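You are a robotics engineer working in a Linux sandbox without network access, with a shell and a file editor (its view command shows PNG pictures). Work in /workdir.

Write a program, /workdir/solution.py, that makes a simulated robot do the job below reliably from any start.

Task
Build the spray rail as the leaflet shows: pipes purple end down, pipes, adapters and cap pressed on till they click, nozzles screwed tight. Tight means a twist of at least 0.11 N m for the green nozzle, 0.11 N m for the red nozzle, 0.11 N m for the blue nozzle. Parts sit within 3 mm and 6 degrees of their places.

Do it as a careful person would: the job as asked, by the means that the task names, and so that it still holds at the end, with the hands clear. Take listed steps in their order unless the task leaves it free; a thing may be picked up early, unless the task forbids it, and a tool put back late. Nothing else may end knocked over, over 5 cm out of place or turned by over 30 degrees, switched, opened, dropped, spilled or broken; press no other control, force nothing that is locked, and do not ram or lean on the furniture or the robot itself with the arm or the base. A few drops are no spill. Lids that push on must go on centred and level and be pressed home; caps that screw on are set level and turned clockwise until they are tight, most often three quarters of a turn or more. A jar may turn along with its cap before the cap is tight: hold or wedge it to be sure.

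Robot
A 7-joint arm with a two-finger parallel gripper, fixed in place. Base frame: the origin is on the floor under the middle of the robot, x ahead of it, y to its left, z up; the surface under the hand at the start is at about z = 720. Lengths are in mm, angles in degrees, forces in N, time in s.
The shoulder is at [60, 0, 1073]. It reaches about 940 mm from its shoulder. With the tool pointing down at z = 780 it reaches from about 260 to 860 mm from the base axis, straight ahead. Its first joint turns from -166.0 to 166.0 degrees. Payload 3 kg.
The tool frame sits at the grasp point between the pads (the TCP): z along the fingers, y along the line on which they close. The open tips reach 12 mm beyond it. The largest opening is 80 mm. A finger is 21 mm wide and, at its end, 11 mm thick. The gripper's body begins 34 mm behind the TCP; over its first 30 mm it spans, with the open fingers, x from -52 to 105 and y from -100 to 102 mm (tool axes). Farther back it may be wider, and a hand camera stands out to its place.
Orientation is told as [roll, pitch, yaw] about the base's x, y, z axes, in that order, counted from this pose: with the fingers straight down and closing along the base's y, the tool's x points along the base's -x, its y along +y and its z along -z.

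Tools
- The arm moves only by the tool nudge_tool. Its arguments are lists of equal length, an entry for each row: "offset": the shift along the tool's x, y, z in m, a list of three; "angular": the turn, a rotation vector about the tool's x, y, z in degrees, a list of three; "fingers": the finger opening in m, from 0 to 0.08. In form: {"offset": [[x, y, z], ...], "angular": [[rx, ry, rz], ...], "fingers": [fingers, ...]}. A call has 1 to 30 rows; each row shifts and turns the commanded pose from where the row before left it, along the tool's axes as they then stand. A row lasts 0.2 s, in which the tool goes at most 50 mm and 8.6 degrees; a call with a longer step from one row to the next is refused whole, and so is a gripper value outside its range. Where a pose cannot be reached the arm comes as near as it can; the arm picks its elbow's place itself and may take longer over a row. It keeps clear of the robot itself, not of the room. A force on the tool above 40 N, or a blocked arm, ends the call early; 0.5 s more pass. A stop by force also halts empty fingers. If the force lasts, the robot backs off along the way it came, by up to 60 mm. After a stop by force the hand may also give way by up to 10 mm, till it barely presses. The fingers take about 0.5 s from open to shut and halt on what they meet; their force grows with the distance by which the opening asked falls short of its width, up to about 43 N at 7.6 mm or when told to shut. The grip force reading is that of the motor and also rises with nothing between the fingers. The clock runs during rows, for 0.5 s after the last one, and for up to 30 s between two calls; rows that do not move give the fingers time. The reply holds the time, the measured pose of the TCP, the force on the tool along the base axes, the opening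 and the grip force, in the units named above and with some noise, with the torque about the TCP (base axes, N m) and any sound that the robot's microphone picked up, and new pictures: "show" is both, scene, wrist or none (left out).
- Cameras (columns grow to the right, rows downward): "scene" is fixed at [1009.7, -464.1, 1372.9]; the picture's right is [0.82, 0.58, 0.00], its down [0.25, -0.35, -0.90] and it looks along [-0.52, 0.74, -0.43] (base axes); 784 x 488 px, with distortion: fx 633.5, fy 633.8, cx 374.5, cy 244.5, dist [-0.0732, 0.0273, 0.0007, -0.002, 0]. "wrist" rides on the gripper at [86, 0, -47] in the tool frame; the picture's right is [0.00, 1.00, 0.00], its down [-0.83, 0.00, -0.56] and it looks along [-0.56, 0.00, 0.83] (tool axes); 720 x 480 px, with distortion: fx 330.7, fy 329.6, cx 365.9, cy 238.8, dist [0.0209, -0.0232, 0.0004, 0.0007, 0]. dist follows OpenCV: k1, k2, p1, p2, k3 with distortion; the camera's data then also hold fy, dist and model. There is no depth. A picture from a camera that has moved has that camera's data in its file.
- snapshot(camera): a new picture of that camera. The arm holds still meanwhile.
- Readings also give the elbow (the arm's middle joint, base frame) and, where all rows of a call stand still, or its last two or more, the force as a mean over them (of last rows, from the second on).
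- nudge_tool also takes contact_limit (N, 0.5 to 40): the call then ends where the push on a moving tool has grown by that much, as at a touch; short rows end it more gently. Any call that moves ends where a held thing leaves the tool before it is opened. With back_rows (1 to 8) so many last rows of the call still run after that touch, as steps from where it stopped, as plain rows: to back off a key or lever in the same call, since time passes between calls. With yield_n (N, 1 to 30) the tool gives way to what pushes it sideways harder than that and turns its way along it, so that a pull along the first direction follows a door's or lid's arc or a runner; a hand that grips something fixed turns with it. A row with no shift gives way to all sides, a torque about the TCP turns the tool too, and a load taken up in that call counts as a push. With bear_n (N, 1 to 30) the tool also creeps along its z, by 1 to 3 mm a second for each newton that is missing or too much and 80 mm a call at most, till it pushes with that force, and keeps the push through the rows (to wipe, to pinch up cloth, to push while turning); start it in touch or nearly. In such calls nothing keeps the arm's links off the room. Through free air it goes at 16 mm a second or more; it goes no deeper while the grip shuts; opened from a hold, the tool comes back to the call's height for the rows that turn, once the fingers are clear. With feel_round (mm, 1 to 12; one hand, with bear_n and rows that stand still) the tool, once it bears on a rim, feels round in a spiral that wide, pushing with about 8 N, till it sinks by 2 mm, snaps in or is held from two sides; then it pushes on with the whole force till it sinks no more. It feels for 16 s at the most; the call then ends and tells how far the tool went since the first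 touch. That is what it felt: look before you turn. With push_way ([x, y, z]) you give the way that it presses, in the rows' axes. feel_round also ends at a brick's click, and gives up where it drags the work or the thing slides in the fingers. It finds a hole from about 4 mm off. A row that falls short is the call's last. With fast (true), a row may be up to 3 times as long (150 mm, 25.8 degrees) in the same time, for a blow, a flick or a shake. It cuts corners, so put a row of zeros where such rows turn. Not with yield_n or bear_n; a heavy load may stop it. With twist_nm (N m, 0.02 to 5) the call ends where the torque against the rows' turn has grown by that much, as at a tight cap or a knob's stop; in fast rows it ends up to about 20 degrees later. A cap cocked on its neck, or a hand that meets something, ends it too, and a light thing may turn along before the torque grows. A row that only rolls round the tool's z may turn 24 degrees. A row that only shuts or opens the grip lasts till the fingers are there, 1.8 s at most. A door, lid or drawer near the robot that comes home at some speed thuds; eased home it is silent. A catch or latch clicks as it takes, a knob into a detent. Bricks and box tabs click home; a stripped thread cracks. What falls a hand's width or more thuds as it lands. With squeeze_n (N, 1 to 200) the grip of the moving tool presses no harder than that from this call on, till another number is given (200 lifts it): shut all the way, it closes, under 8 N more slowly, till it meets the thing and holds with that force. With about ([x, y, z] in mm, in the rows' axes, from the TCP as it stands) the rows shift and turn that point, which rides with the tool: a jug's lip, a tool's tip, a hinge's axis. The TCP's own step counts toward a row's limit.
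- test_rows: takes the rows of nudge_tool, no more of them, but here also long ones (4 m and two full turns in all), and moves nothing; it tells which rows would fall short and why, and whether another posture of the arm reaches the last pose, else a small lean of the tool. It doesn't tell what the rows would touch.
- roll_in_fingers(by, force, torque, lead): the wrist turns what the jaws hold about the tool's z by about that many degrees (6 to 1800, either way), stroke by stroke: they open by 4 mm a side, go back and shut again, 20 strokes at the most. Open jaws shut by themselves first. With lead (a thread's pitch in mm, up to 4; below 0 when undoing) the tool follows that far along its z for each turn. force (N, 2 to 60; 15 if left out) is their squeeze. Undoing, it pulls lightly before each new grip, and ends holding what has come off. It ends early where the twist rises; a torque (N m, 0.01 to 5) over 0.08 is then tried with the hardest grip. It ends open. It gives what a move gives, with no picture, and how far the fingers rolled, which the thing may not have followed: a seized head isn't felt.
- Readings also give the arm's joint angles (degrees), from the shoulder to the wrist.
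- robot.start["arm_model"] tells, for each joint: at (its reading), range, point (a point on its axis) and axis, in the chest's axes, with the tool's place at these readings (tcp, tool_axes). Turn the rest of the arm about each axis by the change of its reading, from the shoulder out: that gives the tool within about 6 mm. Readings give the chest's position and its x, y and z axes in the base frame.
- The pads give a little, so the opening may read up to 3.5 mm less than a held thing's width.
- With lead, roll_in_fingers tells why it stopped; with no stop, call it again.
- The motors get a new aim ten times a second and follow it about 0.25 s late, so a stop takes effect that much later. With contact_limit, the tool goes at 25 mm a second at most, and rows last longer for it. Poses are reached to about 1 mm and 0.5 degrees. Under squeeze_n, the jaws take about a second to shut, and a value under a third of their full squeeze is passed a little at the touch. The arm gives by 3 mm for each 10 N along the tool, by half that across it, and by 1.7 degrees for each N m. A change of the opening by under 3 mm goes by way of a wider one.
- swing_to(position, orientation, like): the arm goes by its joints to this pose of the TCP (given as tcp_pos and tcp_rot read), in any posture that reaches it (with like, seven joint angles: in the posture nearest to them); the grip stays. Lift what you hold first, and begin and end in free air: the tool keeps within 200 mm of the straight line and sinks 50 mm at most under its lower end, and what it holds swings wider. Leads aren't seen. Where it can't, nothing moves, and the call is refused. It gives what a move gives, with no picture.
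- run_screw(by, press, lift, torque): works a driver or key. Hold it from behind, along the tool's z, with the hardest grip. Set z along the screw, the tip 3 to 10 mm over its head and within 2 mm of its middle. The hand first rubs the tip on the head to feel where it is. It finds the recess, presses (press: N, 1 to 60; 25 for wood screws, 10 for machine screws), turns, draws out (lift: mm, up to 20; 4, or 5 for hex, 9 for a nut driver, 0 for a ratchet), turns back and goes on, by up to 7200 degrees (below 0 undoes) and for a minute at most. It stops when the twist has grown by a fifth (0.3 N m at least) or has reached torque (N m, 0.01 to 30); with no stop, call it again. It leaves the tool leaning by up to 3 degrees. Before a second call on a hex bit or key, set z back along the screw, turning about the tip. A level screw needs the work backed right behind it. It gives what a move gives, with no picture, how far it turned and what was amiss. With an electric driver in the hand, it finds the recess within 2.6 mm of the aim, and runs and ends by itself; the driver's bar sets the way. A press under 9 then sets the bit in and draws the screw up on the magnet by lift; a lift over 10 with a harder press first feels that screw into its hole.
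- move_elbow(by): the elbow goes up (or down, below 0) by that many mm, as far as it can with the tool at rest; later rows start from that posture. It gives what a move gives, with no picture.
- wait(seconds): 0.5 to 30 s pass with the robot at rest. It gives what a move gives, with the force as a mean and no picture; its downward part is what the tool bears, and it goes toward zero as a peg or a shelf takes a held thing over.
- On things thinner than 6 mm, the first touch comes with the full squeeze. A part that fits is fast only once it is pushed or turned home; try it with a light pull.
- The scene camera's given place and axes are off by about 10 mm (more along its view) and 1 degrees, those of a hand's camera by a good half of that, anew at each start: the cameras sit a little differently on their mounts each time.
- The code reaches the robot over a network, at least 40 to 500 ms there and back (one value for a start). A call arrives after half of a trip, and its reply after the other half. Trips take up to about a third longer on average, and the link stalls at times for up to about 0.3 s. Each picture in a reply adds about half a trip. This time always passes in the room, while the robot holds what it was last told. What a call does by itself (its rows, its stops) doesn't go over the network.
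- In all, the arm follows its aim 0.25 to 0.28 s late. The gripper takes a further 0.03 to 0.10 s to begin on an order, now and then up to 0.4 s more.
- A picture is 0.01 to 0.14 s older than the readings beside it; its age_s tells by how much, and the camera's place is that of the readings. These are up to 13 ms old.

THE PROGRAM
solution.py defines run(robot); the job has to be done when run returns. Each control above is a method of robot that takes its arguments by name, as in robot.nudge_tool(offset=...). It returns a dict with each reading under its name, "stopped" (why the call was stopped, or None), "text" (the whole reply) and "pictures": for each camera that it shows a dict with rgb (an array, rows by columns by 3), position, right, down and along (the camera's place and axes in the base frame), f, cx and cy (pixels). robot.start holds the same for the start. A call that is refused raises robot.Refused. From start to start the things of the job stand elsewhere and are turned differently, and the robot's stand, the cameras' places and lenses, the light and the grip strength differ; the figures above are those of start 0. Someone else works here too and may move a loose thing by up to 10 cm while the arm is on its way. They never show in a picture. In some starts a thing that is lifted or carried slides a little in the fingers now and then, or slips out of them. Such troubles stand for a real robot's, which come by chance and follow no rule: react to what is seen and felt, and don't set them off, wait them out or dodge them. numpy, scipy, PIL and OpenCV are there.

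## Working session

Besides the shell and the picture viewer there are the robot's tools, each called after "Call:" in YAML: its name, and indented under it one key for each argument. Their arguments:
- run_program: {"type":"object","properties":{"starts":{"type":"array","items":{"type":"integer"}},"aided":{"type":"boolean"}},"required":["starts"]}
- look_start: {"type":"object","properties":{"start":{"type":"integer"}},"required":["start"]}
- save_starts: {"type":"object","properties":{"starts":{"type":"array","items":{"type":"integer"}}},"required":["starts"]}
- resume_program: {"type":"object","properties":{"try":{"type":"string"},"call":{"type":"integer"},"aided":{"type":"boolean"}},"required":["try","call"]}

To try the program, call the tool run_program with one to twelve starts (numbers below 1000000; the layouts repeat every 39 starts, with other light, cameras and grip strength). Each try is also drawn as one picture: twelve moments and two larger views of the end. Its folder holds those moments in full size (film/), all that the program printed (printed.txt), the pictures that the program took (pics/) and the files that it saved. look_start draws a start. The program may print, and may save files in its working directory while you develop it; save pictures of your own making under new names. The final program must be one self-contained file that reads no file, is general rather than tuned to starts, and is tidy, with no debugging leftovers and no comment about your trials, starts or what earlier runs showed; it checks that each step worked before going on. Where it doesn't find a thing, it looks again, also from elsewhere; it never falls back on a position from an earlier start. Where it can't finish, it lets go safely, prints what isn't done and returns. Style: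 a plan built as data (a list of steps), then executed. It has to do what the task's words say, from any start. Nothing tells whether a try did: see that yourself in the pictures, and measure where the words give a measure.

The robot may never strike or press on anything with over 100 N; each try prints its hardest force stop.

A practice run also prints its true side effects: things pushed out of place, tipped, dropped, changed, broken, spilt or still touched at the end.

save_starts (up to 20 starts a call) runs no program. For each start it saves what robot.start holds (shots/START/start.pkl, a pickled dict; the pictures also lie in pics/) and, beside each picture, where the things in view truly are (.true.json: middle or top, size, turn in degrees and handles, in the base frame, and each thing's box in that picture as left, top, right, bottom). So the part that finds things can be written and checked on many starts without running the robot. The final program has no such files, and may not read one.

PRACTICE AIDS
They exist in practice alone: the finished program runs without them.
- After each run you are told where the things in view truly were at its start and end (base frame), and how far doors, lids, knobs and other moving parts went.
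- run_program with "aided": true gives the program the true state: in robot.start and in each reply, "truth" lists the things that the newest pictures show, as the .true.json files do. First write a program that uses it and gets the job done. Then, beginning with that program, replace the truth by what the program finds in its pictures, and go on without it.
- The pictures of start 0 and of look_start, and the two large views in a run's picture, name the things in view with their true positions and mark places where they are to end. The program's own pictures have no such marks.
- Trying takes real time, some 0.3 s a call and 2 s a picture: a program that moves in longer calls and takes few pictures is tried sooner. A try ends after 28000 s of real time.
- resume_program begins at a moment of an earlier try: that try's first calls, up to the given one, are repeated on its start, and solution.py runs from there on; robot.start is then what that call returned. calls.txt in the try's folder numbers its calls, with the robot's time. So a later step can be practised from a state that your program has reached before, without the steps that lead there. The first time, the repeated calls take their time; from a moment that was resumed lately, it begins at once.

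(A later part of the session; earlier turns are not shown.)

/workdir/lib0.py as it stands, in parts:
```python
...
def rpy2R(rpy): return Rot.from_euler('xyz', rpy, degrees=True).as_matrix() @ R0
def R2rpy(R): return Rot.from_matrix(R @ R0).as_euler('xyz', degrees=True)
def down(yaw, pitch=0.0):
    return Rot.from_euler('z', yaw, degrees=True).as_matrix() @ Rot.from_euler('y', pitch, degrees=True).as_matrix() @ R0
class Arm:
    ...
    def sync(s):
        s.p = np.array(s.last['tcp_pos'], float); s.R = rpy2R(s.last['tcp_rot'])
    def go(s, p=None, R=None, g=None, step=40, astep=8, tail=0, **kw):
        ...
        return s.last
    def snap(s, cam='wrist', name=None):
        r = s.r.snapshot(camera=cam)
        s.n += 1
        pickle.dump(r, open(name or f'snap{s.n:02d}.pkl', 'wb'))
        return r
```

View /workdir/v/m.png

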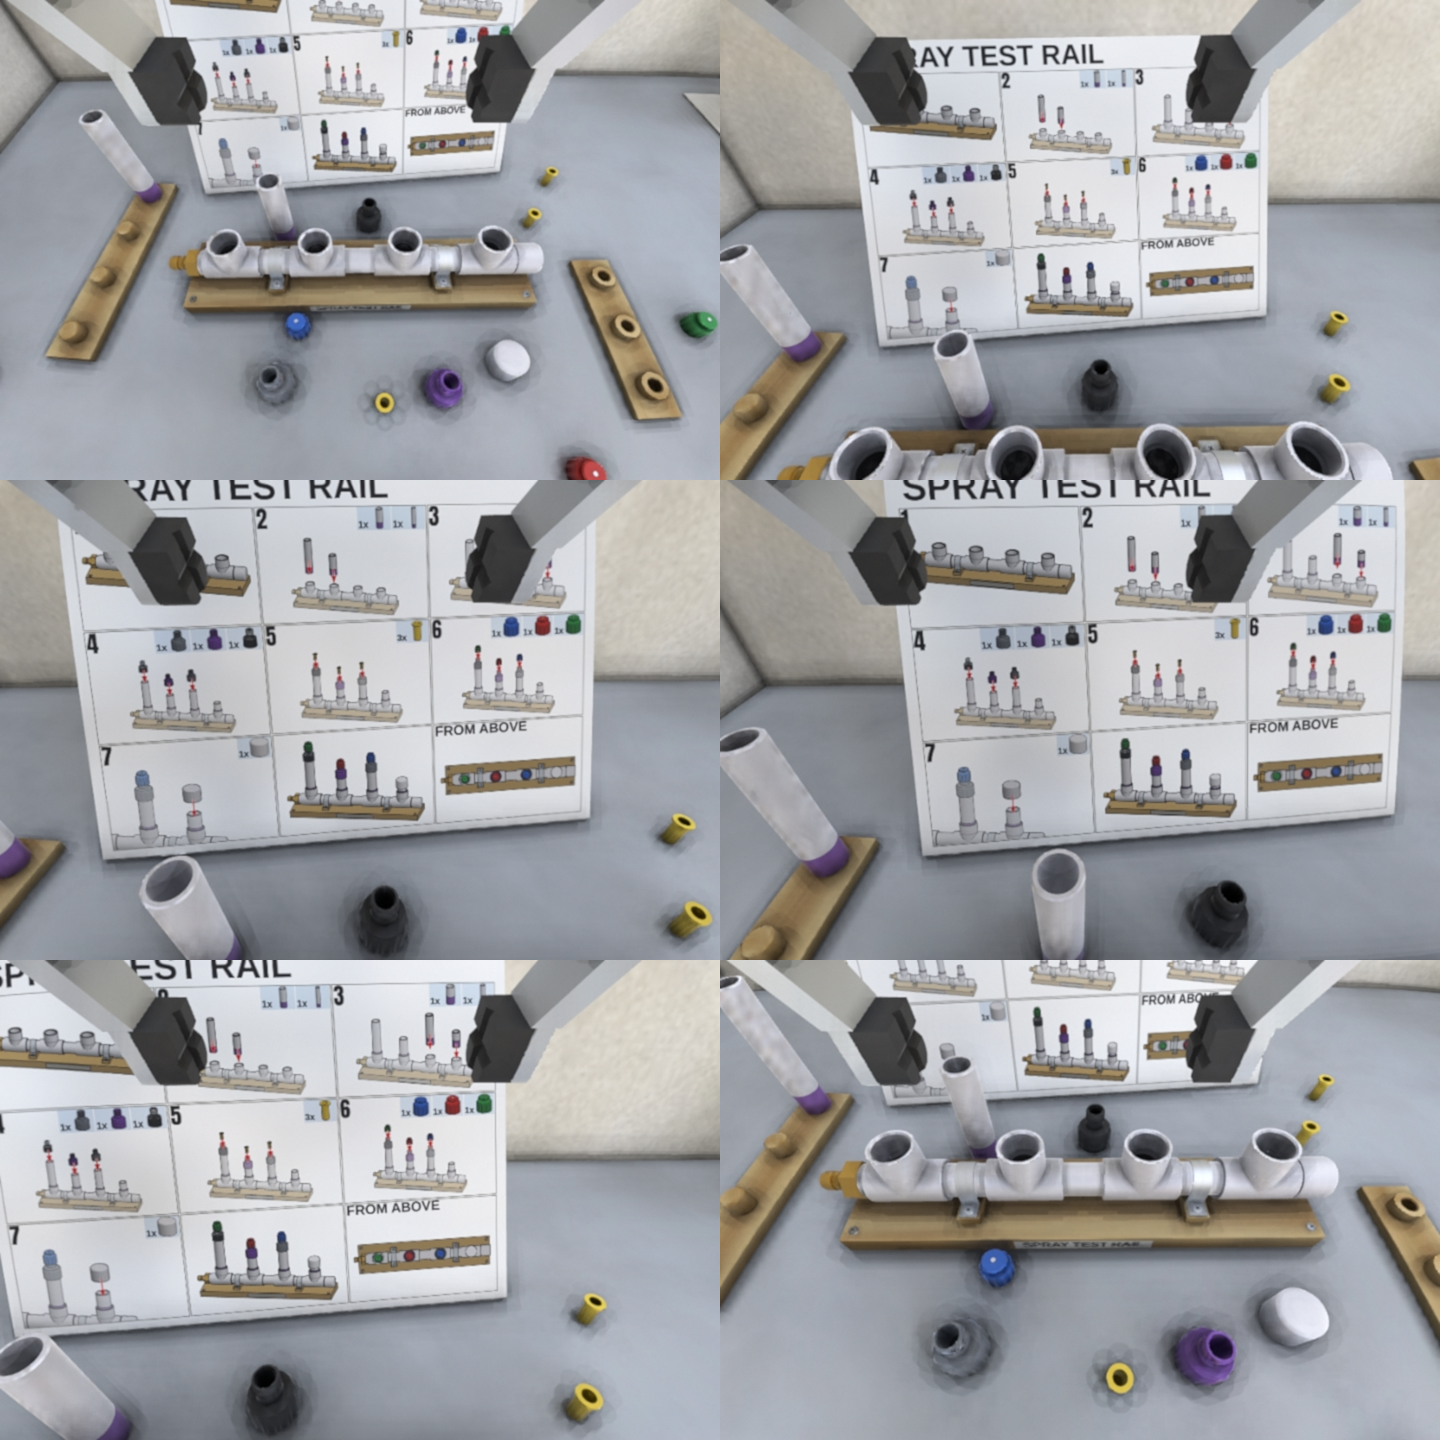

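```bash
cd /workdir; python3 -c "
import cv2, numpy as np
im=cv2.imread(f'runs/004_start0/pics/009_wrist.png')[::-1,::-1]
cv2.imwrite('v/m.png',cv2.resize(im[10:390,170:700],None,fx=3.3,fy=3.3,interpolation=cv2.INTER_CUBIC))
ims=[]
for i in [1,2,5,7,9,11,13,16,17,20,22,27]:
    im=cv2.imread(f'shots/{i}/pics/000_scene.png')
    ims.append(cv2.resize(im[60:360,440:784],None,fx=1.5,fy=1.5,interpolation=cv2.INTER_CUBIC))
cv2.imwrite('v/m2.png',np.vstack([np.hstack(ims[r*4:r*4+4]) for r in range(3)]))
"
```

```text
(no output)
```

View /workdir/v/m.png

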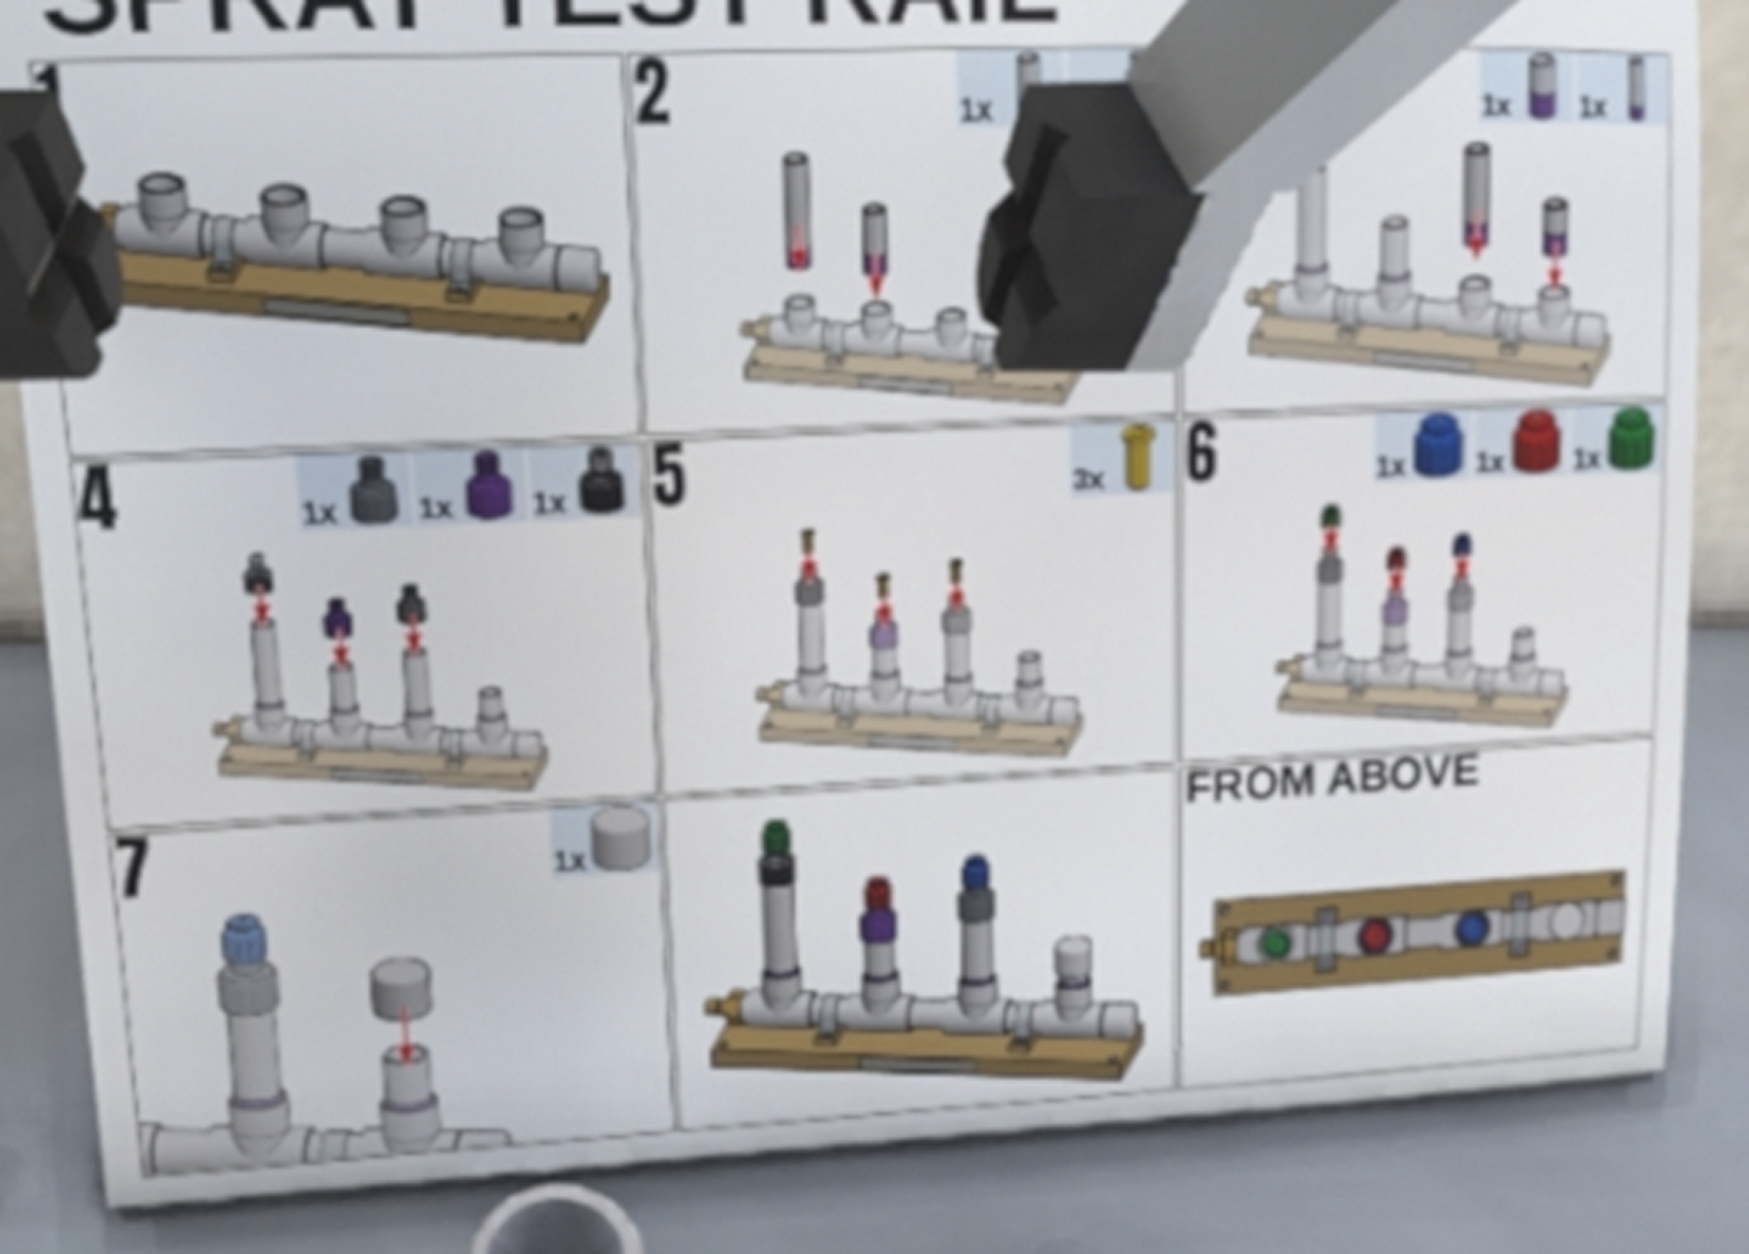

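View /workdir/v/m2.png

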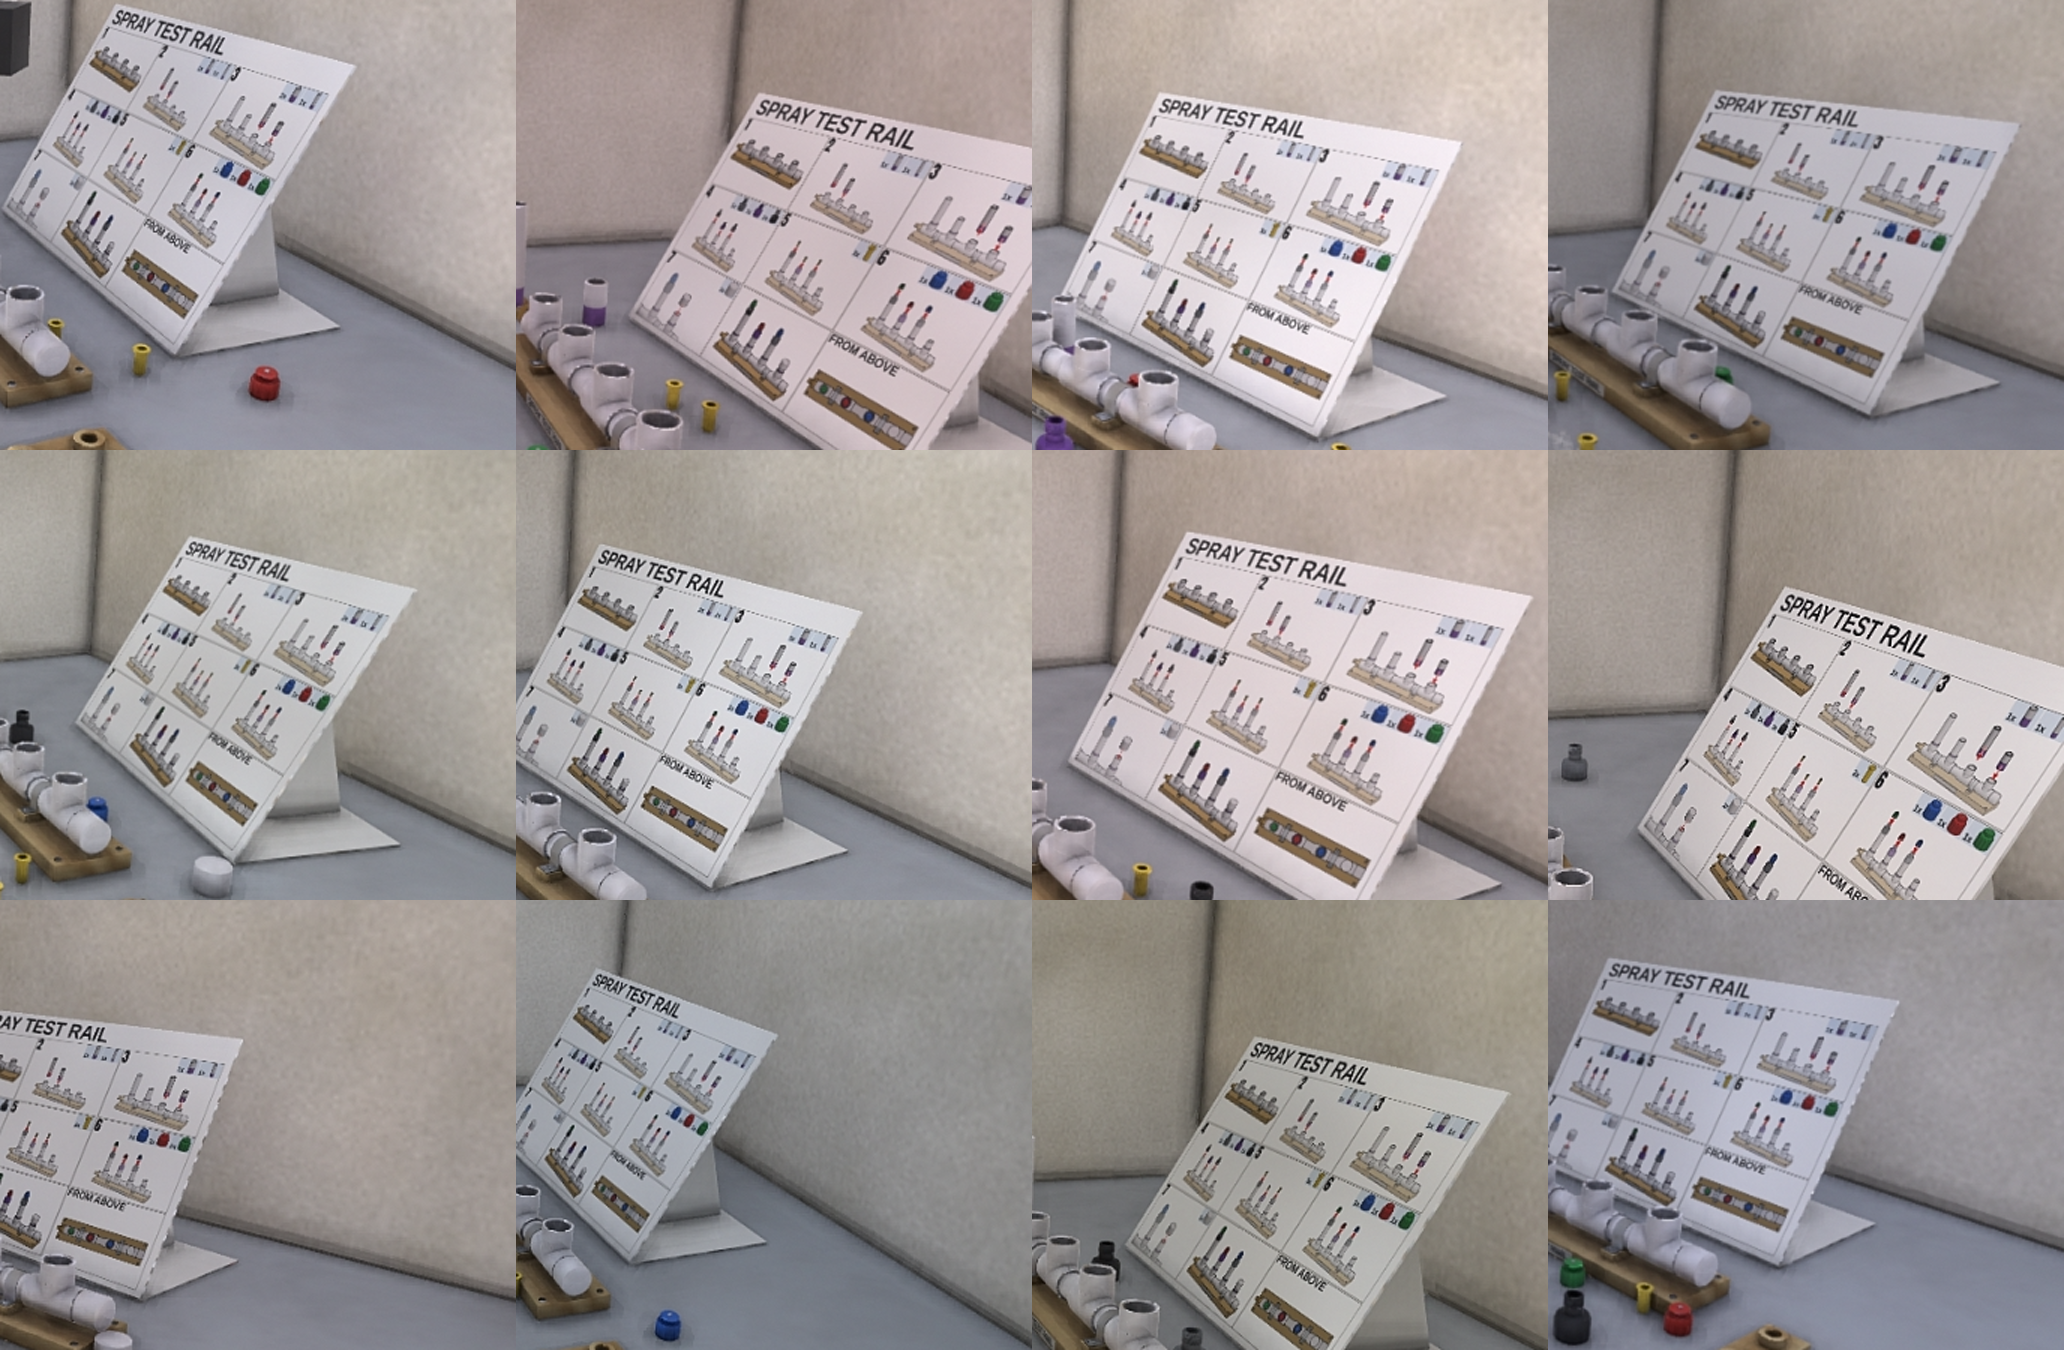

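```bash
cd /workdir; cat > truthlib.py <<'EOF'
import json,pickle,numpy as np
def truth(i):
    T={}
    for c in ['scene','wrist']:
        for t in json.load(open(f'/workdir/shots/{i}/pics/000_{c}.true.json'))['things']:
            T[(t['name'],tuple(t['centre']))]=t
    return list(T.values())
def start(i): return pickle.load(open(f'/workdir/shots/{i}/start.pkl','rb'))
EOF
python3 -c "
from truthlib import *
from lib0 import *
for i in range(29):
    d=start(i); T=truth(i)
    w=d['pictures']['wrist']; R=rpy2R(d['tcp_rot'])
    mount=R.T@(w['position']-d['tcp_pos']); al=R.T@w['along']
    odd=[(t['name'],t['tilt'],t['foot_top_z'],t['size']) for t in T if t['tilt']>0 or (t['foot_top_z'][0]!=720 and t['name']!='long riser') or (t['name']=='long riser' and t['foot_top_z'][0]!=730)]
    rr=[np.hypot(*t['centre'][:2]) for t in T if 'board' not in t['name'] and 'tape' not in t['name']]
    az=[np.degrees(np.arctan2(t['centre'][1],t['centre'][0])) for t in T if 'board' not in t['name'] and 'tape' not in t['name']]
    print(i,mount.round(1),al.round(3),w['f'],w['cx'],w['cy'],w['rgb'].shape[:2],'r %d-%d az %d..%d'%(min(rr),max(rr),min(az),max(az)),odd, [t['name'] for t in T if 'tape' in t['name'] or 'leaf' in t['name']])
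"
python3 -c "
import cv2,numpy as np
a=cv2.imread('shots/1/pics/000_scene.png')[0:200,260:500]
b=cv2.imread('shots/2/pics/000_scene.png')[0:200,190:430]
c=cv2.imread('shots/5/pics/000_scene.png')[0:200,170:410]
d=cv2.imread('shots/9/pics/000_scene.png')[0:200,130:370]
e=cv2.imread('runs/004_start0/pics/004_wrist.png')[330:480,130:280]
f=cv2.imread('runs/004_start0/pics/004_wrist.png')[330:480,470:620]
m=np.vstack([cv2.resize(np.hstack([a,b,c,d]),(1440,300),interpolation=cv2.INTER_CUBIC),cv2.resize((255*(np.hstack([e,f,e*0])/255.)**.5).astype('uint8'),(1440,480),interpolation=cv2.INTER_CUBIC)])
cv2.imwrite('v/m.png',m)"

```

```text
0 [ 85.9   0.4 -47.7] [-0.562 -0.002  0.827] 330.7 365.9 238.8 (480, 720) r 491-912 az 21..82 [] []
1 [ 85.6   0.1 -47.5] [-0.562  0.001  0.827] 330.7 365.9 238.8 (480, 720) r 460-860 az 18..87 [] ['blue tape spool']
2 [ 85.6  -0.3 -47.7] [-0.563  0.     0.826] 330.7 365.9 238.8 (480, 720) r 473-846 az -17..36 [('short riser', 90, [717.0, 749.0], [27.0, 27.0, 75.0])] []
3 [ 86.4  -0.1 -47.5] [-0.563  0.001  0.827] 330.7 365.9 238.8 (480, 720) r 480-897 az 25..71 [] []
4 [ 85.4   0.  -47.7] [-0.562 -0.001  0.827] 330.7 365.9 238.8 (480, 720) r 380-789 az 19..87 [('yellow screen', 0, [728.0, 754.0], [16.0, 16.0, 26.0])] []
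5 [ 86.5   0.2 -46.8] [-0.563  0.001  0.827] 330.7 365.9 238.8 (480, 720) r 547-905 az 29..80 [] []
6 [ 86.3  -0.2 -47.4] [-0.562 -0.001  0.827] 330.7 365.9 238.8 (480, 720) r 360-868 az 42..84 [] ['spray rail leaflet']
7 [ 85.8   0.5 -47.6] [-0.562  0.001  0.827] 330.7 365.9 238.8 (480, 720) r 469-829 az 16..76 [] []
8 [ 86.    0.3 -47.3] [-0.564 -0.     0.826] 330.7 365.9 238.8 (480, 720) r 442-853 az 21..92 [] []
9 [ 85.9  -0.1 -47.3] [-0.563  0.001  0.827] 330.7 365.9 238.8 (480, 720) r 471-872 az 19..96 [] []
10 [ 85.8  -0.4 -47.7] [-0.562  0.001  0.827] 330.7 365.9 238.8 (480, 720) r 557-920 az 21..76 [] []
11 [ 85.9   0.3 -47.5] [-0.562 -0.001  0.827] 330.7 365.9 238.8 (480, 720) r 430-864 az 23..80 [] []
12 [ 84.8   0.2 -46.1] [-0.564  0.     0.826] 330.7 365.9 238.8 (480, 720) r 437-832 az 6..73 [] []
13 [ 86.1  -0.5 -47.3] [-0.564  0.002  0.826] 330.7 365.9 238.8 (480, 720) r 423-750 az 28..85 [('short riser', 90, [715.0, 752.0], [27.0, 27.0, 75.0])] []
14 [ 85.7  -0.2 -47.7] [-0.564 -0.001  0.826] 330.7 365.9 238.8 (480, 720) r 413-826 az 32..75 [] []
15 [ 85.9   0.1 -47.6] [-0.561  0.     0.828] 330.7 365.9 238.8 (480, 720) r 557-830 az 15..77 [] []
16 [ 85.5  -0.1 -47.3] [-0.562  0.002  0.827] 330.7 365.9 238.8 (480, 720) r 423-834 az 33..92 [] []
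17 [ 85.5  -0.1 -47.6] [-0.562  0.     0.827] 330.7 365.9 238.8 (480, 720) r 471-772 az 18..73 [] []
18 [ 86.   -0.3 -47.6] [-0.563  0.     0.827] 330.7 365.9 238.8 (480, 720) r 390-771 az 18..87 [('yellow screen', 0, [728.0, 754.0], [16.0, 16.0, 26.0])] []
19 [ 86.3   0.2 -47.3] [-0.562 -0.     0.827] 330.7 365.9 238.8 (480, 720) r 422-853 az -61..-6 [] []
20 [ 85.3  -0.1 -47.7] [-0.561 -0.     0.828] 330.7 365.9 238.8 (480, 720) r 356-802 az 22..93 [] []
21 [ 85.7   0.  -47.8] [-0.563 -0.002  0.827] 330.7 365.9 238.8 (480, 720) r 368-879 az 11..68 [] ['spray rail leaflet']
22 [ 85.8  -0.1 -47.3] [-0.563  0.002  0.827] 330.7 365.9 238.8 (480, 720) r 544-840 az 32..76 [] []
23 [ 85.7  -0.4 -47.7] [-0.564 -0.002  0.826] 330.7 365.9 238.8 (480, 720) r 581-846 az 16..75 [] []
24 [ 85.5   0.2 -47.8] [-0.563 -0.001  0.827] 330.7 365.9 238.8 (480, 720) r 404-783 az 23..77 [] ['blue tape spool']
25 [ 85.5  -0.5 -47.3] [-0.562 -0.001  0.827] 330.7 365.9 238.8 (480, 720) r 411-880 az -1..49 [] []
26 [ 86.1  -0.1 -47.3] [-0.563  0.     0.827] 330.7 365.9 238.8 (480, 720) r 462-826 az 16..82 [] []
27 [ 85.7  -0.3 -47.8] [-0.563  0.     0.826] 330.7 365.9 238.8 (480, 720) r 428-746 az 16..79 [] []
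28 [ 85.8  -0.4 -47.5] [-0.562 -0.     0.827] 330.7 365.9 238.8 (480, 720) r 467-806 az 13..76 [('yellow screen', 84, [716.0, 737.0], [16.0, 16.0, 26.0])] []
```

View /workdir/v/m.png

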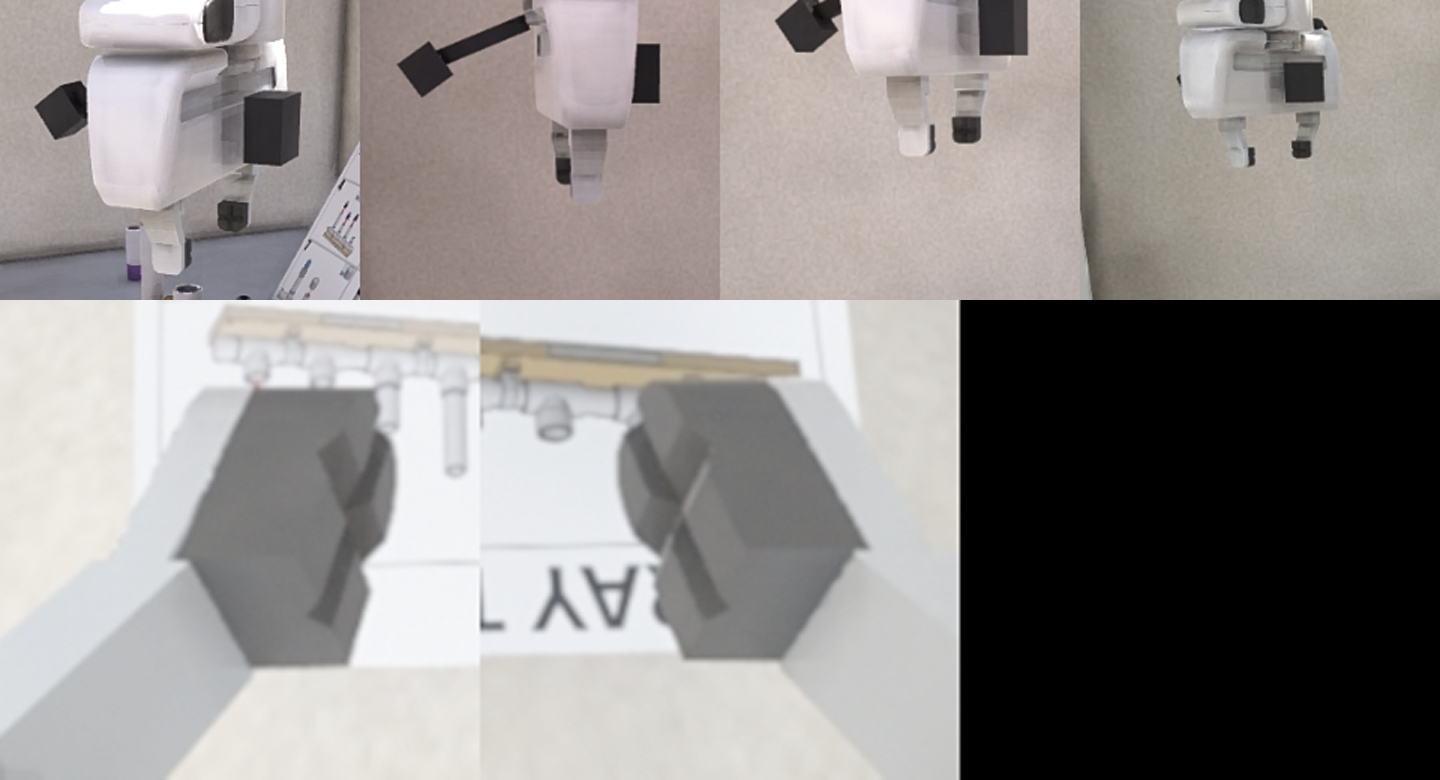

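```bash
cd /workdir; cat > cam0.py <<'EOF'
import numpy as np, cv2
class View:
    def __init__(s, pic):
        s.rgb = pic['rgb']; s.pos = np.array(pic['position'], float)
        M = np.array([pic['right'], pic['down'], pic['along']], float).T
        u, _, vt = np.linalg.svd(M); s.R = u @ vt
        s.K = np.array([[pic['f'], 0, pic['cx']], [0, pic.get('fy', pic['f']), pic['cy']], [0, 0, 1.]])
        s.dist = np.array(pic.get('dist', np.zeros(5)), float)
    def project(s, P):
        c = (np.asarray(P, float) - s.pos) @ s.R
        z = np.maximum(c[..., 2], 1e-3); x = c[..., 0] / z; y = c[..., 1] / z
        r2 = x * x + y * y; bad = r2 > 2.2; r2 = np.minimum(r2, 2.2)
        k1, k2, p1, p2, k3 = s.dist
        g = 1 + r2 * (k1 + r2 * (k2 + r2 * k3))
        u = x * g + 2 * p1 * x * y + p2 * (r2 + 2 * x * x); v = y * g + p1 * (r2 + 2 * y * y) + 2 * p2 * x * y
        o = np.stack([s.K[0, 0] * u + s.K[0, 2], s.K[1, 1] * v + s.K[1, 2]], -1); o[bad] = -1e4
        return o
    def rays(s, px):
        n = cv2.undistortPoints(np.asarray(px, float).reshape(-1, 1, 2), s.K, s.dist).reshape(-1, 2)
        return np.c_[n, np.ones(len(n))] @ s.R.T
    def on_plane(s, px, z):
        d = s.rays(px); return s.pos + d * ((z - s.pos[2]) / d[:, 2:3])
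    def ortho(s, z, x0, x1, y0, y1, res, img=None):
        X, Y = np.meshgrid(np.arange(x0, x1, res), np.arange(y0, y1, res))
        m = s.project(np.stack([X, Y, np.full_like(X, z)], -1)).astype(np.float32)
        return cv2.remap(s.rgb if img is None else img, m[..., 0], m[..., 1], cv2.INTER_LINEAR)
EOF
python3 -c "
from cam0 import *; from truthlib import *
ims=[]
for i in [0,2,6,10,12,19,20,21,23,24,25,28]:
    d=start(i); v=View(d['pictures']['scene'])
    o=np.ascontiguousarray(v.ortho(735,-300,1100,-900 if i in (19,2) else -300,500 if i in (19,2) else 1100,3.5)[::-1,:,::-1])
    cv2.putText(o,str(i),(5,20),0,.7,(0,0,255),2)
    ims.append(o)
cv2.imwrite('v/m.png',np.vstack([np.hstack(ims[r*4:r*4+4]) for r in range(3)]))
"
```

```text
(no output)
```

View /workdir/v/m.png

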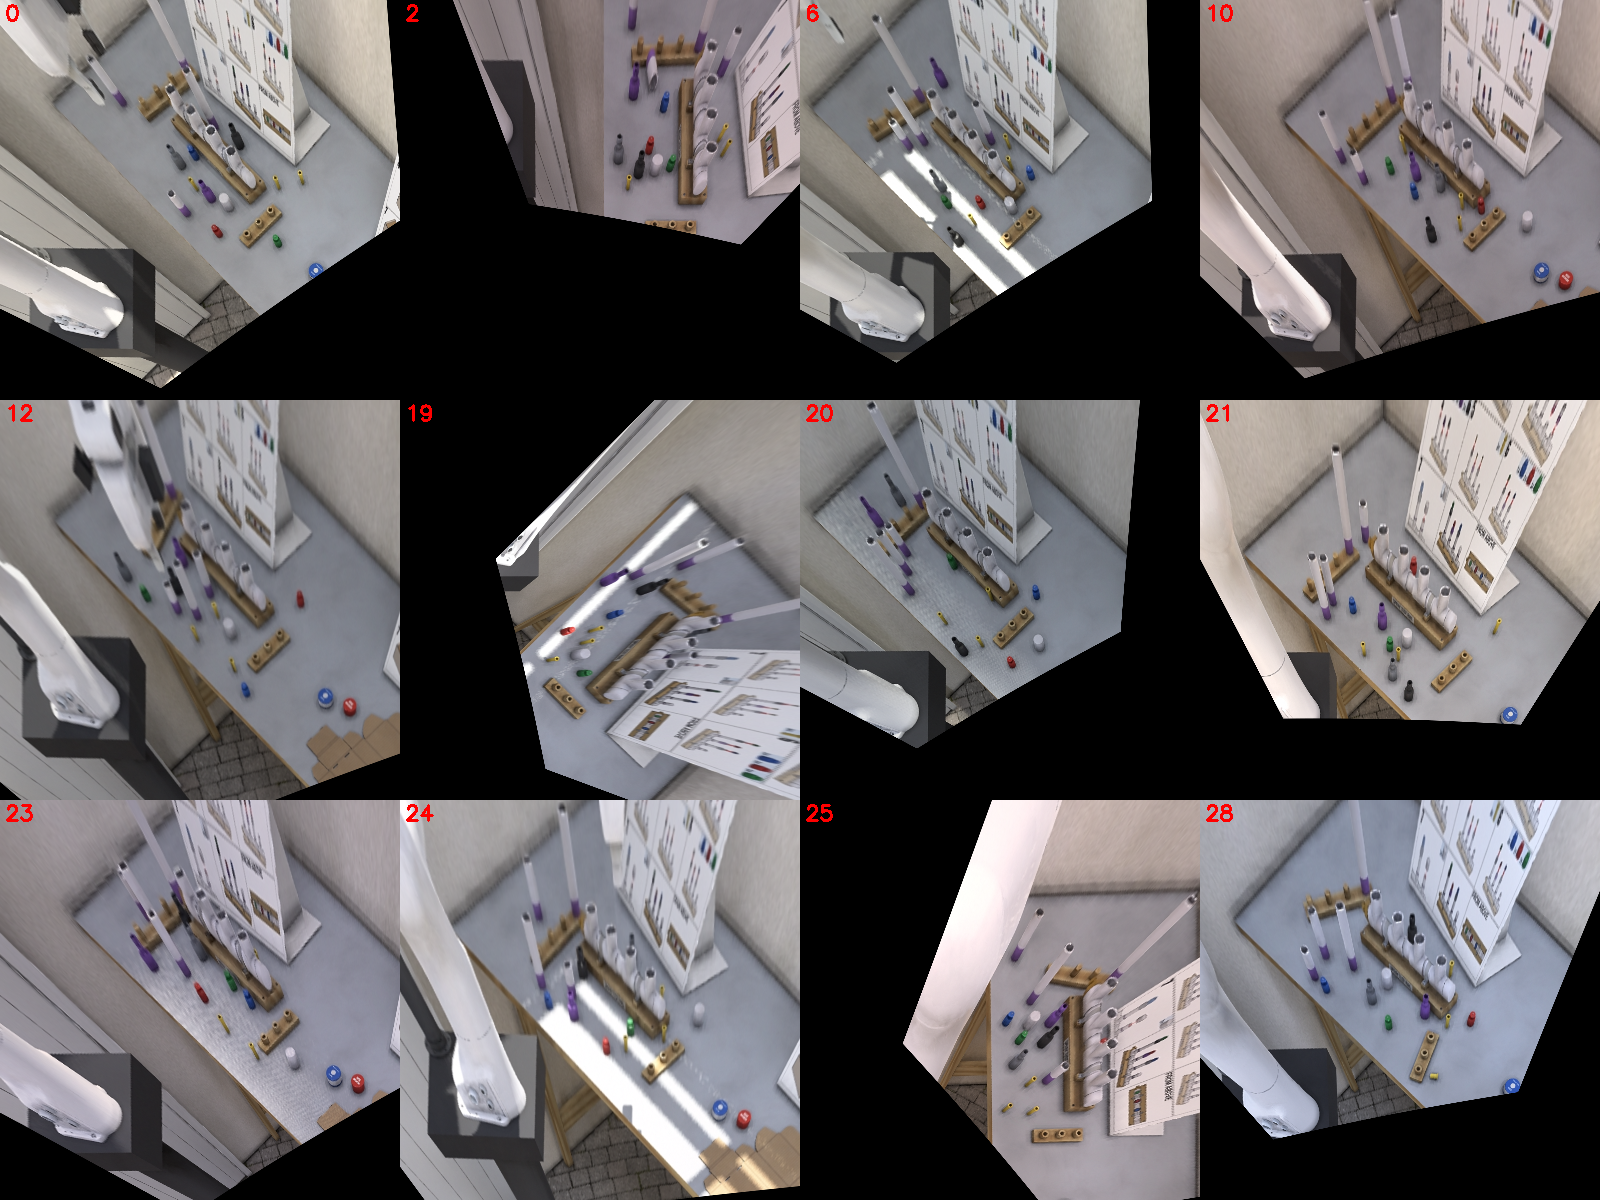

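```bash
cd /workdir; cat >> lib0.py <<'EOF'
MOUNT = np.array([86, 0, -47.5])
def campose(cam, heading, tilt):
    R = down(heading, 34.2 - tilt)
    return np.array(cam, float) - R @ MOUNT, R
EOF
sed -i "s/        print('go', np.round(p,1).*/        s.log(p, kw)/" lib0.py
python3 - <<'EOF'
s=open('/workdir/lib0.py').read()
s=s.replace("    def snap(","""    def log(s, p=None, kw=''):
        r = s.last
        extra = [l for l in r['text'].split('\\n') if not l.startswith(('t:','tcp_','wrist_f','moment','finger_','joint','elbow','chest'))]
        print('t%.1f' % r['t'], 'aim', None if p is None else np.round(p,1), kw, 'at', r['tcp_pos'], r['tcp_rot'], 'F', r['wrist_force'], 'M', r['moment'], 'gap', r['finger_gap'], r['finger_force'], extra)
    def snap(""").replace("        r = s.r.snapshot(camera=cam)\n","        w = s.r.wait(seconds=0.5); r = s.r.snapshot(camera=cam); r = {**w, **r}\n")
open('/workdir/lib0.py','w').write(s)
EOF
cat lib0.py > solution.py; cat >> solution.py <<'EOF'
def run(robot):
    a = Arm(robot)
    sc = robot.start['pictures']['scene']
    if sc['position'][0] < 500:
        al, dn, rt = sc['along'], sc['down'], sc['right']
        c = sc['position'] + 400 * al + 70 * dn
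        for x in (rt, al):
            R = np.array([x, np.cross(dn, x), dn]).T
            if x is al: R = np.array([-x, np.cross(dn, -x), dn]).T
            else: R = np.array([-x, np.cross(dn, -x), dn]).T
            a.last = robot.swing_to(position=c.tolist(), orientation=R2rpy(R).tolist()); a.sync(); a.log()
            a.snap('scene')
        a.go(g=0, tail=4); a.snap('scene'); a.snap('wrist')
        return
    v = np.array([1,1,0])/2**.5; u = np.array([1,-1,0])/2**.5
    c = np.array([450,590,720.])
    for uu, vv, h, hd, tl in [(200,-270,330,0,20),(0,-270,330,0,25),(-200,-270,330,0,20),(-250,-50,360,-70,25),(-100,-20,360,-100,10),
                              (100,-20,360,80,10),(250,-50,360,70,25),(100,60,380,170,15),(0,-180,230,0,34),(0,-260,200,0,55),(120,-300,150,0,50),(-60,-260,170,0,45)]:
        a.go(*campose(c + uu*u + vv*v + [0,0,h], 45+hd, tl)); a.snap()
    print(robot.test_rows(offset=[[0.0,0,0],[-0.6,0,0]], angular=[[0,0,0]]*2, fingers=[0.08]*2))
    print(robot.test_rows(offset=[[0.0,0,0],[-0.06,0,0]], angular=[[0,0,0]]*2, fingers=[0.08]*2))
EOF
```

```text
(no output)
```

Call:
run_program:
  starts: [0,17]
  aided: true

```text
start 0: the program ran to its end; ended at 46 s after 38 calls; force stops 0; side effects: none; picture: runs/005_start0/film.png
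truly, at the start (base frame, mm): yellow screen middle [656.0, 458.0, 733.0], turned -30.0 degrees; yellow screen middle [364.0, 451.0, 733.0], turned 51.0 degrees; yellow screen middle [741.0, 476.0, 733.0], turned -130.0 degrees; long riser middle [339.0, 847.0, 792.0], turned -50.0 degrees; short riser middle [97.0, 757.0, 757.0], turned 99.0 degrees; medium riser middle [426.0, 673.0, 770.0], turned -76.0 degrees; stub pipe middle [328.0, 366.0, 746.0], turned -171.0 degrees; black adapter middle [515.0, 609.0, 741.0], turned -25.0 degrees; purple adapter middle [415.0, 420.0, 741.0], turned 105.0 degrees; grey adapter middle [307.0, 537.0, 741.0], turned 112.0 degrees; green nozzle middle [656.0, 259.0, 731.0], turned 88.0 degrees; red nozzle middle [444.0, 292.0, 731.0], turned 46.0 degrees; blue nozzle middle [358.0, 566.0, 731.0], turned 107.0 degrees; flush cap middle [479.0, 389.0, 733.0], turned -48.0 degrees; screen board middle [594.0, 318.0, 729.0], turned -45.0 degrees
truly, at the end (base frame, mm): yellow screen middle [656.0, 458.0, 733.0], turned -30.0 degrees; yellow screen middle [364.0, 451.0, 733.0], turned 51.0 degrees; yellow screen middle [741.0, 476.0, 733.0], turned -130.0 degrees; long riser middle [339.0, 847.0, 792.0], turned -50.0 degrees; short riser middle [97.0, 757.0, 757.0], turned 99.0 degrees; stub pipe middle [328.0, 366.0, 746.0], turned -171.0 degrees; black adapter middle [515.0, 609.0, 741.0], turned -25.0 degrees; purple adapter middle [415.0, 420.0, 741.0], turned 105.0 degrees; grey adapter middle [307.0, 537.0, 741.0], turned 112.0 degrees; green nozzle middle [656.0, 259.0, 731.0], turned 88.0 degrees; red nozzle middle [444.0, 292.0, 731.0], turned 46.0 degrees; blue nozzle middle [358.0, 566.0, 731.0], turned 107.0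 degrees; flush cap middle [479.0, 389.0, 733.0], turned -48.0 degrees; screen board middle [594.0, 318.0, 729.0], turned -45.0 degrees; blue tape spool middle [795.0, 152.0, 728.0], turned -45.0 degrees; spray rail leaflet middle [615.0, 742.0, 853.0], turned -40.0 degrees
[795.0, 152.0, 728.0], 'size': [52.0, 52.0, 16.0], 'yaw': -45.0, 'tilt': 0, 'foot_top_z': [720.0, 736.0]}], 'pictures': {}}
{'stopped': None, 'text': 'every row is in reach', 'every row is in reach': '', 'truth': [{'name': 'yellow screen', 'centre': [656.0, 458.0, 733.0], 'size': [16.0, 16.0, 26.0], 'yaw': -30.0, 'tilt': 0, 'foot_top_z': [720.0, 746.0]}, {'name': 'yellow screen', 'centre': [364.0, 451.0, 733.0], 'size': [16.0, 16.0, 26.0], 'yaw': 51.0, 'tilt': 0, 'foot_top_z': [720.0, 746.0]}, {'name': 'yellow screen', 'centre': [741.0, 476.0, 733.0], 'size': [16.0, 16.0, 26.0], 'yaw': -130.0, 'tilt': 0, 'foot_top_z': [720.0, 746.0]}, {'name': 'long riser', 'centre': [339.0, 847.0, 792.0], 'size': [27.0, 27.0, 125.0], 'yaw': -50.0, 'tilt': 0, 'foot_top_z': [730.0, 855.0]}, {'name': 'short riser', 'centre': [97.0, 757.0, 757.0], 'size': [27.0, 27.0, 75.0], 'yaw': 99.0, 'tilt': 0, 'foot_top_z': [720.0, 795.0]}, {'name': 'medium riser', 'centre': [426.0, 673.0, 770.0], 'size': [27.0, 27.0, 100.0], 'yaw': -76.0, 'tilt': 0, 'foot_top_z': [720.0, 820.0]}, {'name': 'stub pipe', 'centre': [328.0, 366.0, 746.0], 'size': [27.0, 27.0, 52.0], 'yaw': -171.0, 'tilt': 0, 'foot_top_z': [720.0, 772.0]}, {'name': 'black adapter', 'centre': [515.0, 609.0, 741.0], 'size': [33.0, 33.0, 42.0], 'yaw': -25.0, 'tilt': 0, 'foot_top_z': [720.0, 762.0]}, {'name': 'purple adapter', 'centre': [415.0, 420.0, 741.0], 'size': [33.0, 33.0, 42.0], 'yaw': 105.0, 'tilt': 0, 'foot_top_z': [720.0, 762.0]}, {'name': 'grey adapter', 'centre':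 [307.0, 537.0, 741.0], 'size': [33.0, 33.0, 42.0], 'yaw': 112.0, 'tilt': 0, 'foot_top_z': [720.0, 762.0]}, {'name': 'green nozzle', 'centre': [656.0, 259.0, 731.0], 'size': [25.0, 25.0, 23.0], 'yaw': 88.0, 'tilt': 0, 'foot_top_z': [720.0, 743.0]}, {'name': 'red nozzle', 'centre': [444.0, 292.0, 731.0], 'size': [25.0, 25.0, 23.0], 'yaw': 46.0, 'tilt': 0, 'foot_top_z': [720.0, 743.0]}, {'name': 'blue nozzle', 'centre': [358.0, 566.0, 731.0], 'size': [25.0, 25.0, 23.0], 'yaw': 107.0, 'tilt': 0, 'foot_top_z': [720.0, 743.0]}, {'name': 'flush cap', 'centre': [479.0, 389.0, 733.0], 'size': [33.0, 33.0, 27.0], 'yaw': -48.0, 'tilt': 0, 'foot_top_z': [720.0, 747.0]}, {'name': 'screen board', 'centre': [594.0, 318.0, 729.0], 'size': [44.0, 170.0, 18.0], 'yaw': -45.0, 'tilt': 0, 'foot_top_z': [720.0, 738.0]}, {'name': 'blue tape spool', 'centre': [795.0, 152.0, 728.0], 'size': [52.0, 52.0, 16.0], 'yaw': -45.0, 'tilt': 0, 'foot_top_z': [720.0, 736.0]}], 'pictures': {}}

start 17: the program ran to its end; ended at 14 s after 11 calls; force stops 0; side effects: none; picture: runs/005_start17/film.png
truly, at the start (base frame, mm): yellow screen middle [647.0, 283.0, 733.0], turned -58.0 degrees; yellow screen middle [448.0, 247.0, 733.0], turned 83.0 degrees; yellow screen middle [437.0, 385.0, 733.0], turned 137.0 degrees; long riser middle [222.0, 740.0, 792.0], turned -53.0 degrees; short riser middle [383.0, 452.0, 757.0], turned 86.0 degrees; medium riser middle [446.0, 576.0, 770.0], turned -60.0 degrees; stub pipe middle [219.0, 618.0, 746.0], turned -97.0 degrees; black adapter middle [258.0, 395.0, 741.0], turned 37.0 degrees; purple adapter middle [335.0, 501.0, 741.0], turned -4.0 degrees; grey adapter middle [359.0, 394.0, 741.0], turned 26.0 degrees; green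 nozzle middle [397.0, 319.0, 731.0], turned 32.0 degrees; red nozzle middle [606.0, 205.0, 731.0], turned 143.0 degrees; blue nozzle middle [510.0, 313.0, 731.0], turned -66.0 degrees; flush cap middle [553.0, 371.0, 733.0], turned 112.0 degrees; peg board middle [145.0, 682.0, 733.0], turned -53.0 degrees
truly, at the end (base frame, mm): yellow screen middle [647.0, 283.0, 733.0], turned -58.0 degrees; yellow screen middle [448.0, 247.0, 733.0], turned 83.0 degrees; yellow screen middle [437.0, 385.0, 733.0], turned 137.0 degrees; short riser middle [383.0, 452.0, 757.0], turned 86.0 degrees; black adapter middle [258.0, 395.0, 741.0], turned 37.0 degrees; purple adapter middle [335.0, 501.0, 741.0], turned -4.0 degrees; grey adapter middle [359.0, 394.0, 741.0], turned 26.0 degrees; green nozzle middle [397.0, 319.0, 731.0], turned 32.0 degrees; red nozzle middle [606.0, 205.0, 731.0], turned 143.0 degrees; blue nozzle middle [510.0, 313.0, 731.0], turned -66.0 degrees; flush cap middle [553.0, 371.0, 733.0], turned 112.0 degrees; brown mailer left inner wall middle [746.0, -22.0, 721.0], turned to 0.0 degrees (shut 90.0, open 0.0); screen board middle [559.0, 283.0, 729.0], turned -45.0 degrees
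truly, parts that move: brown mailer left inner wall turns from 90 (shut) to 0 (open) degrees: 0 at the start, 0 to 0 on the way, 0 at the end
t3.0 aim None  at [367.6, -48.1, 935.9] [-16.4, -0.1, -0.5] F [0.4, 0.2, -0.3] M [0.0, 0.02, 0.02] gap 80.3 0.0 []
t7.2 aim None  at [368.2, -47.5, 936.2] [-0.1, 16.2, 89.7] F [0.1, 0.1, 0.4] M [-0.01, -0.03, -0.01] gap 80.3 0.0 []
t10.8 aim [368.2 -47.5 936.2] {} at [368.1, -47.5, 936.2] [-0.1, 16.2, 89.6] F [-0.7, 0.7, -0.2] M [-0.05, 0.01, 0.01] gap 0.0 32.6 ['mean force: [-0.06, -0.05, 0.26]']
```

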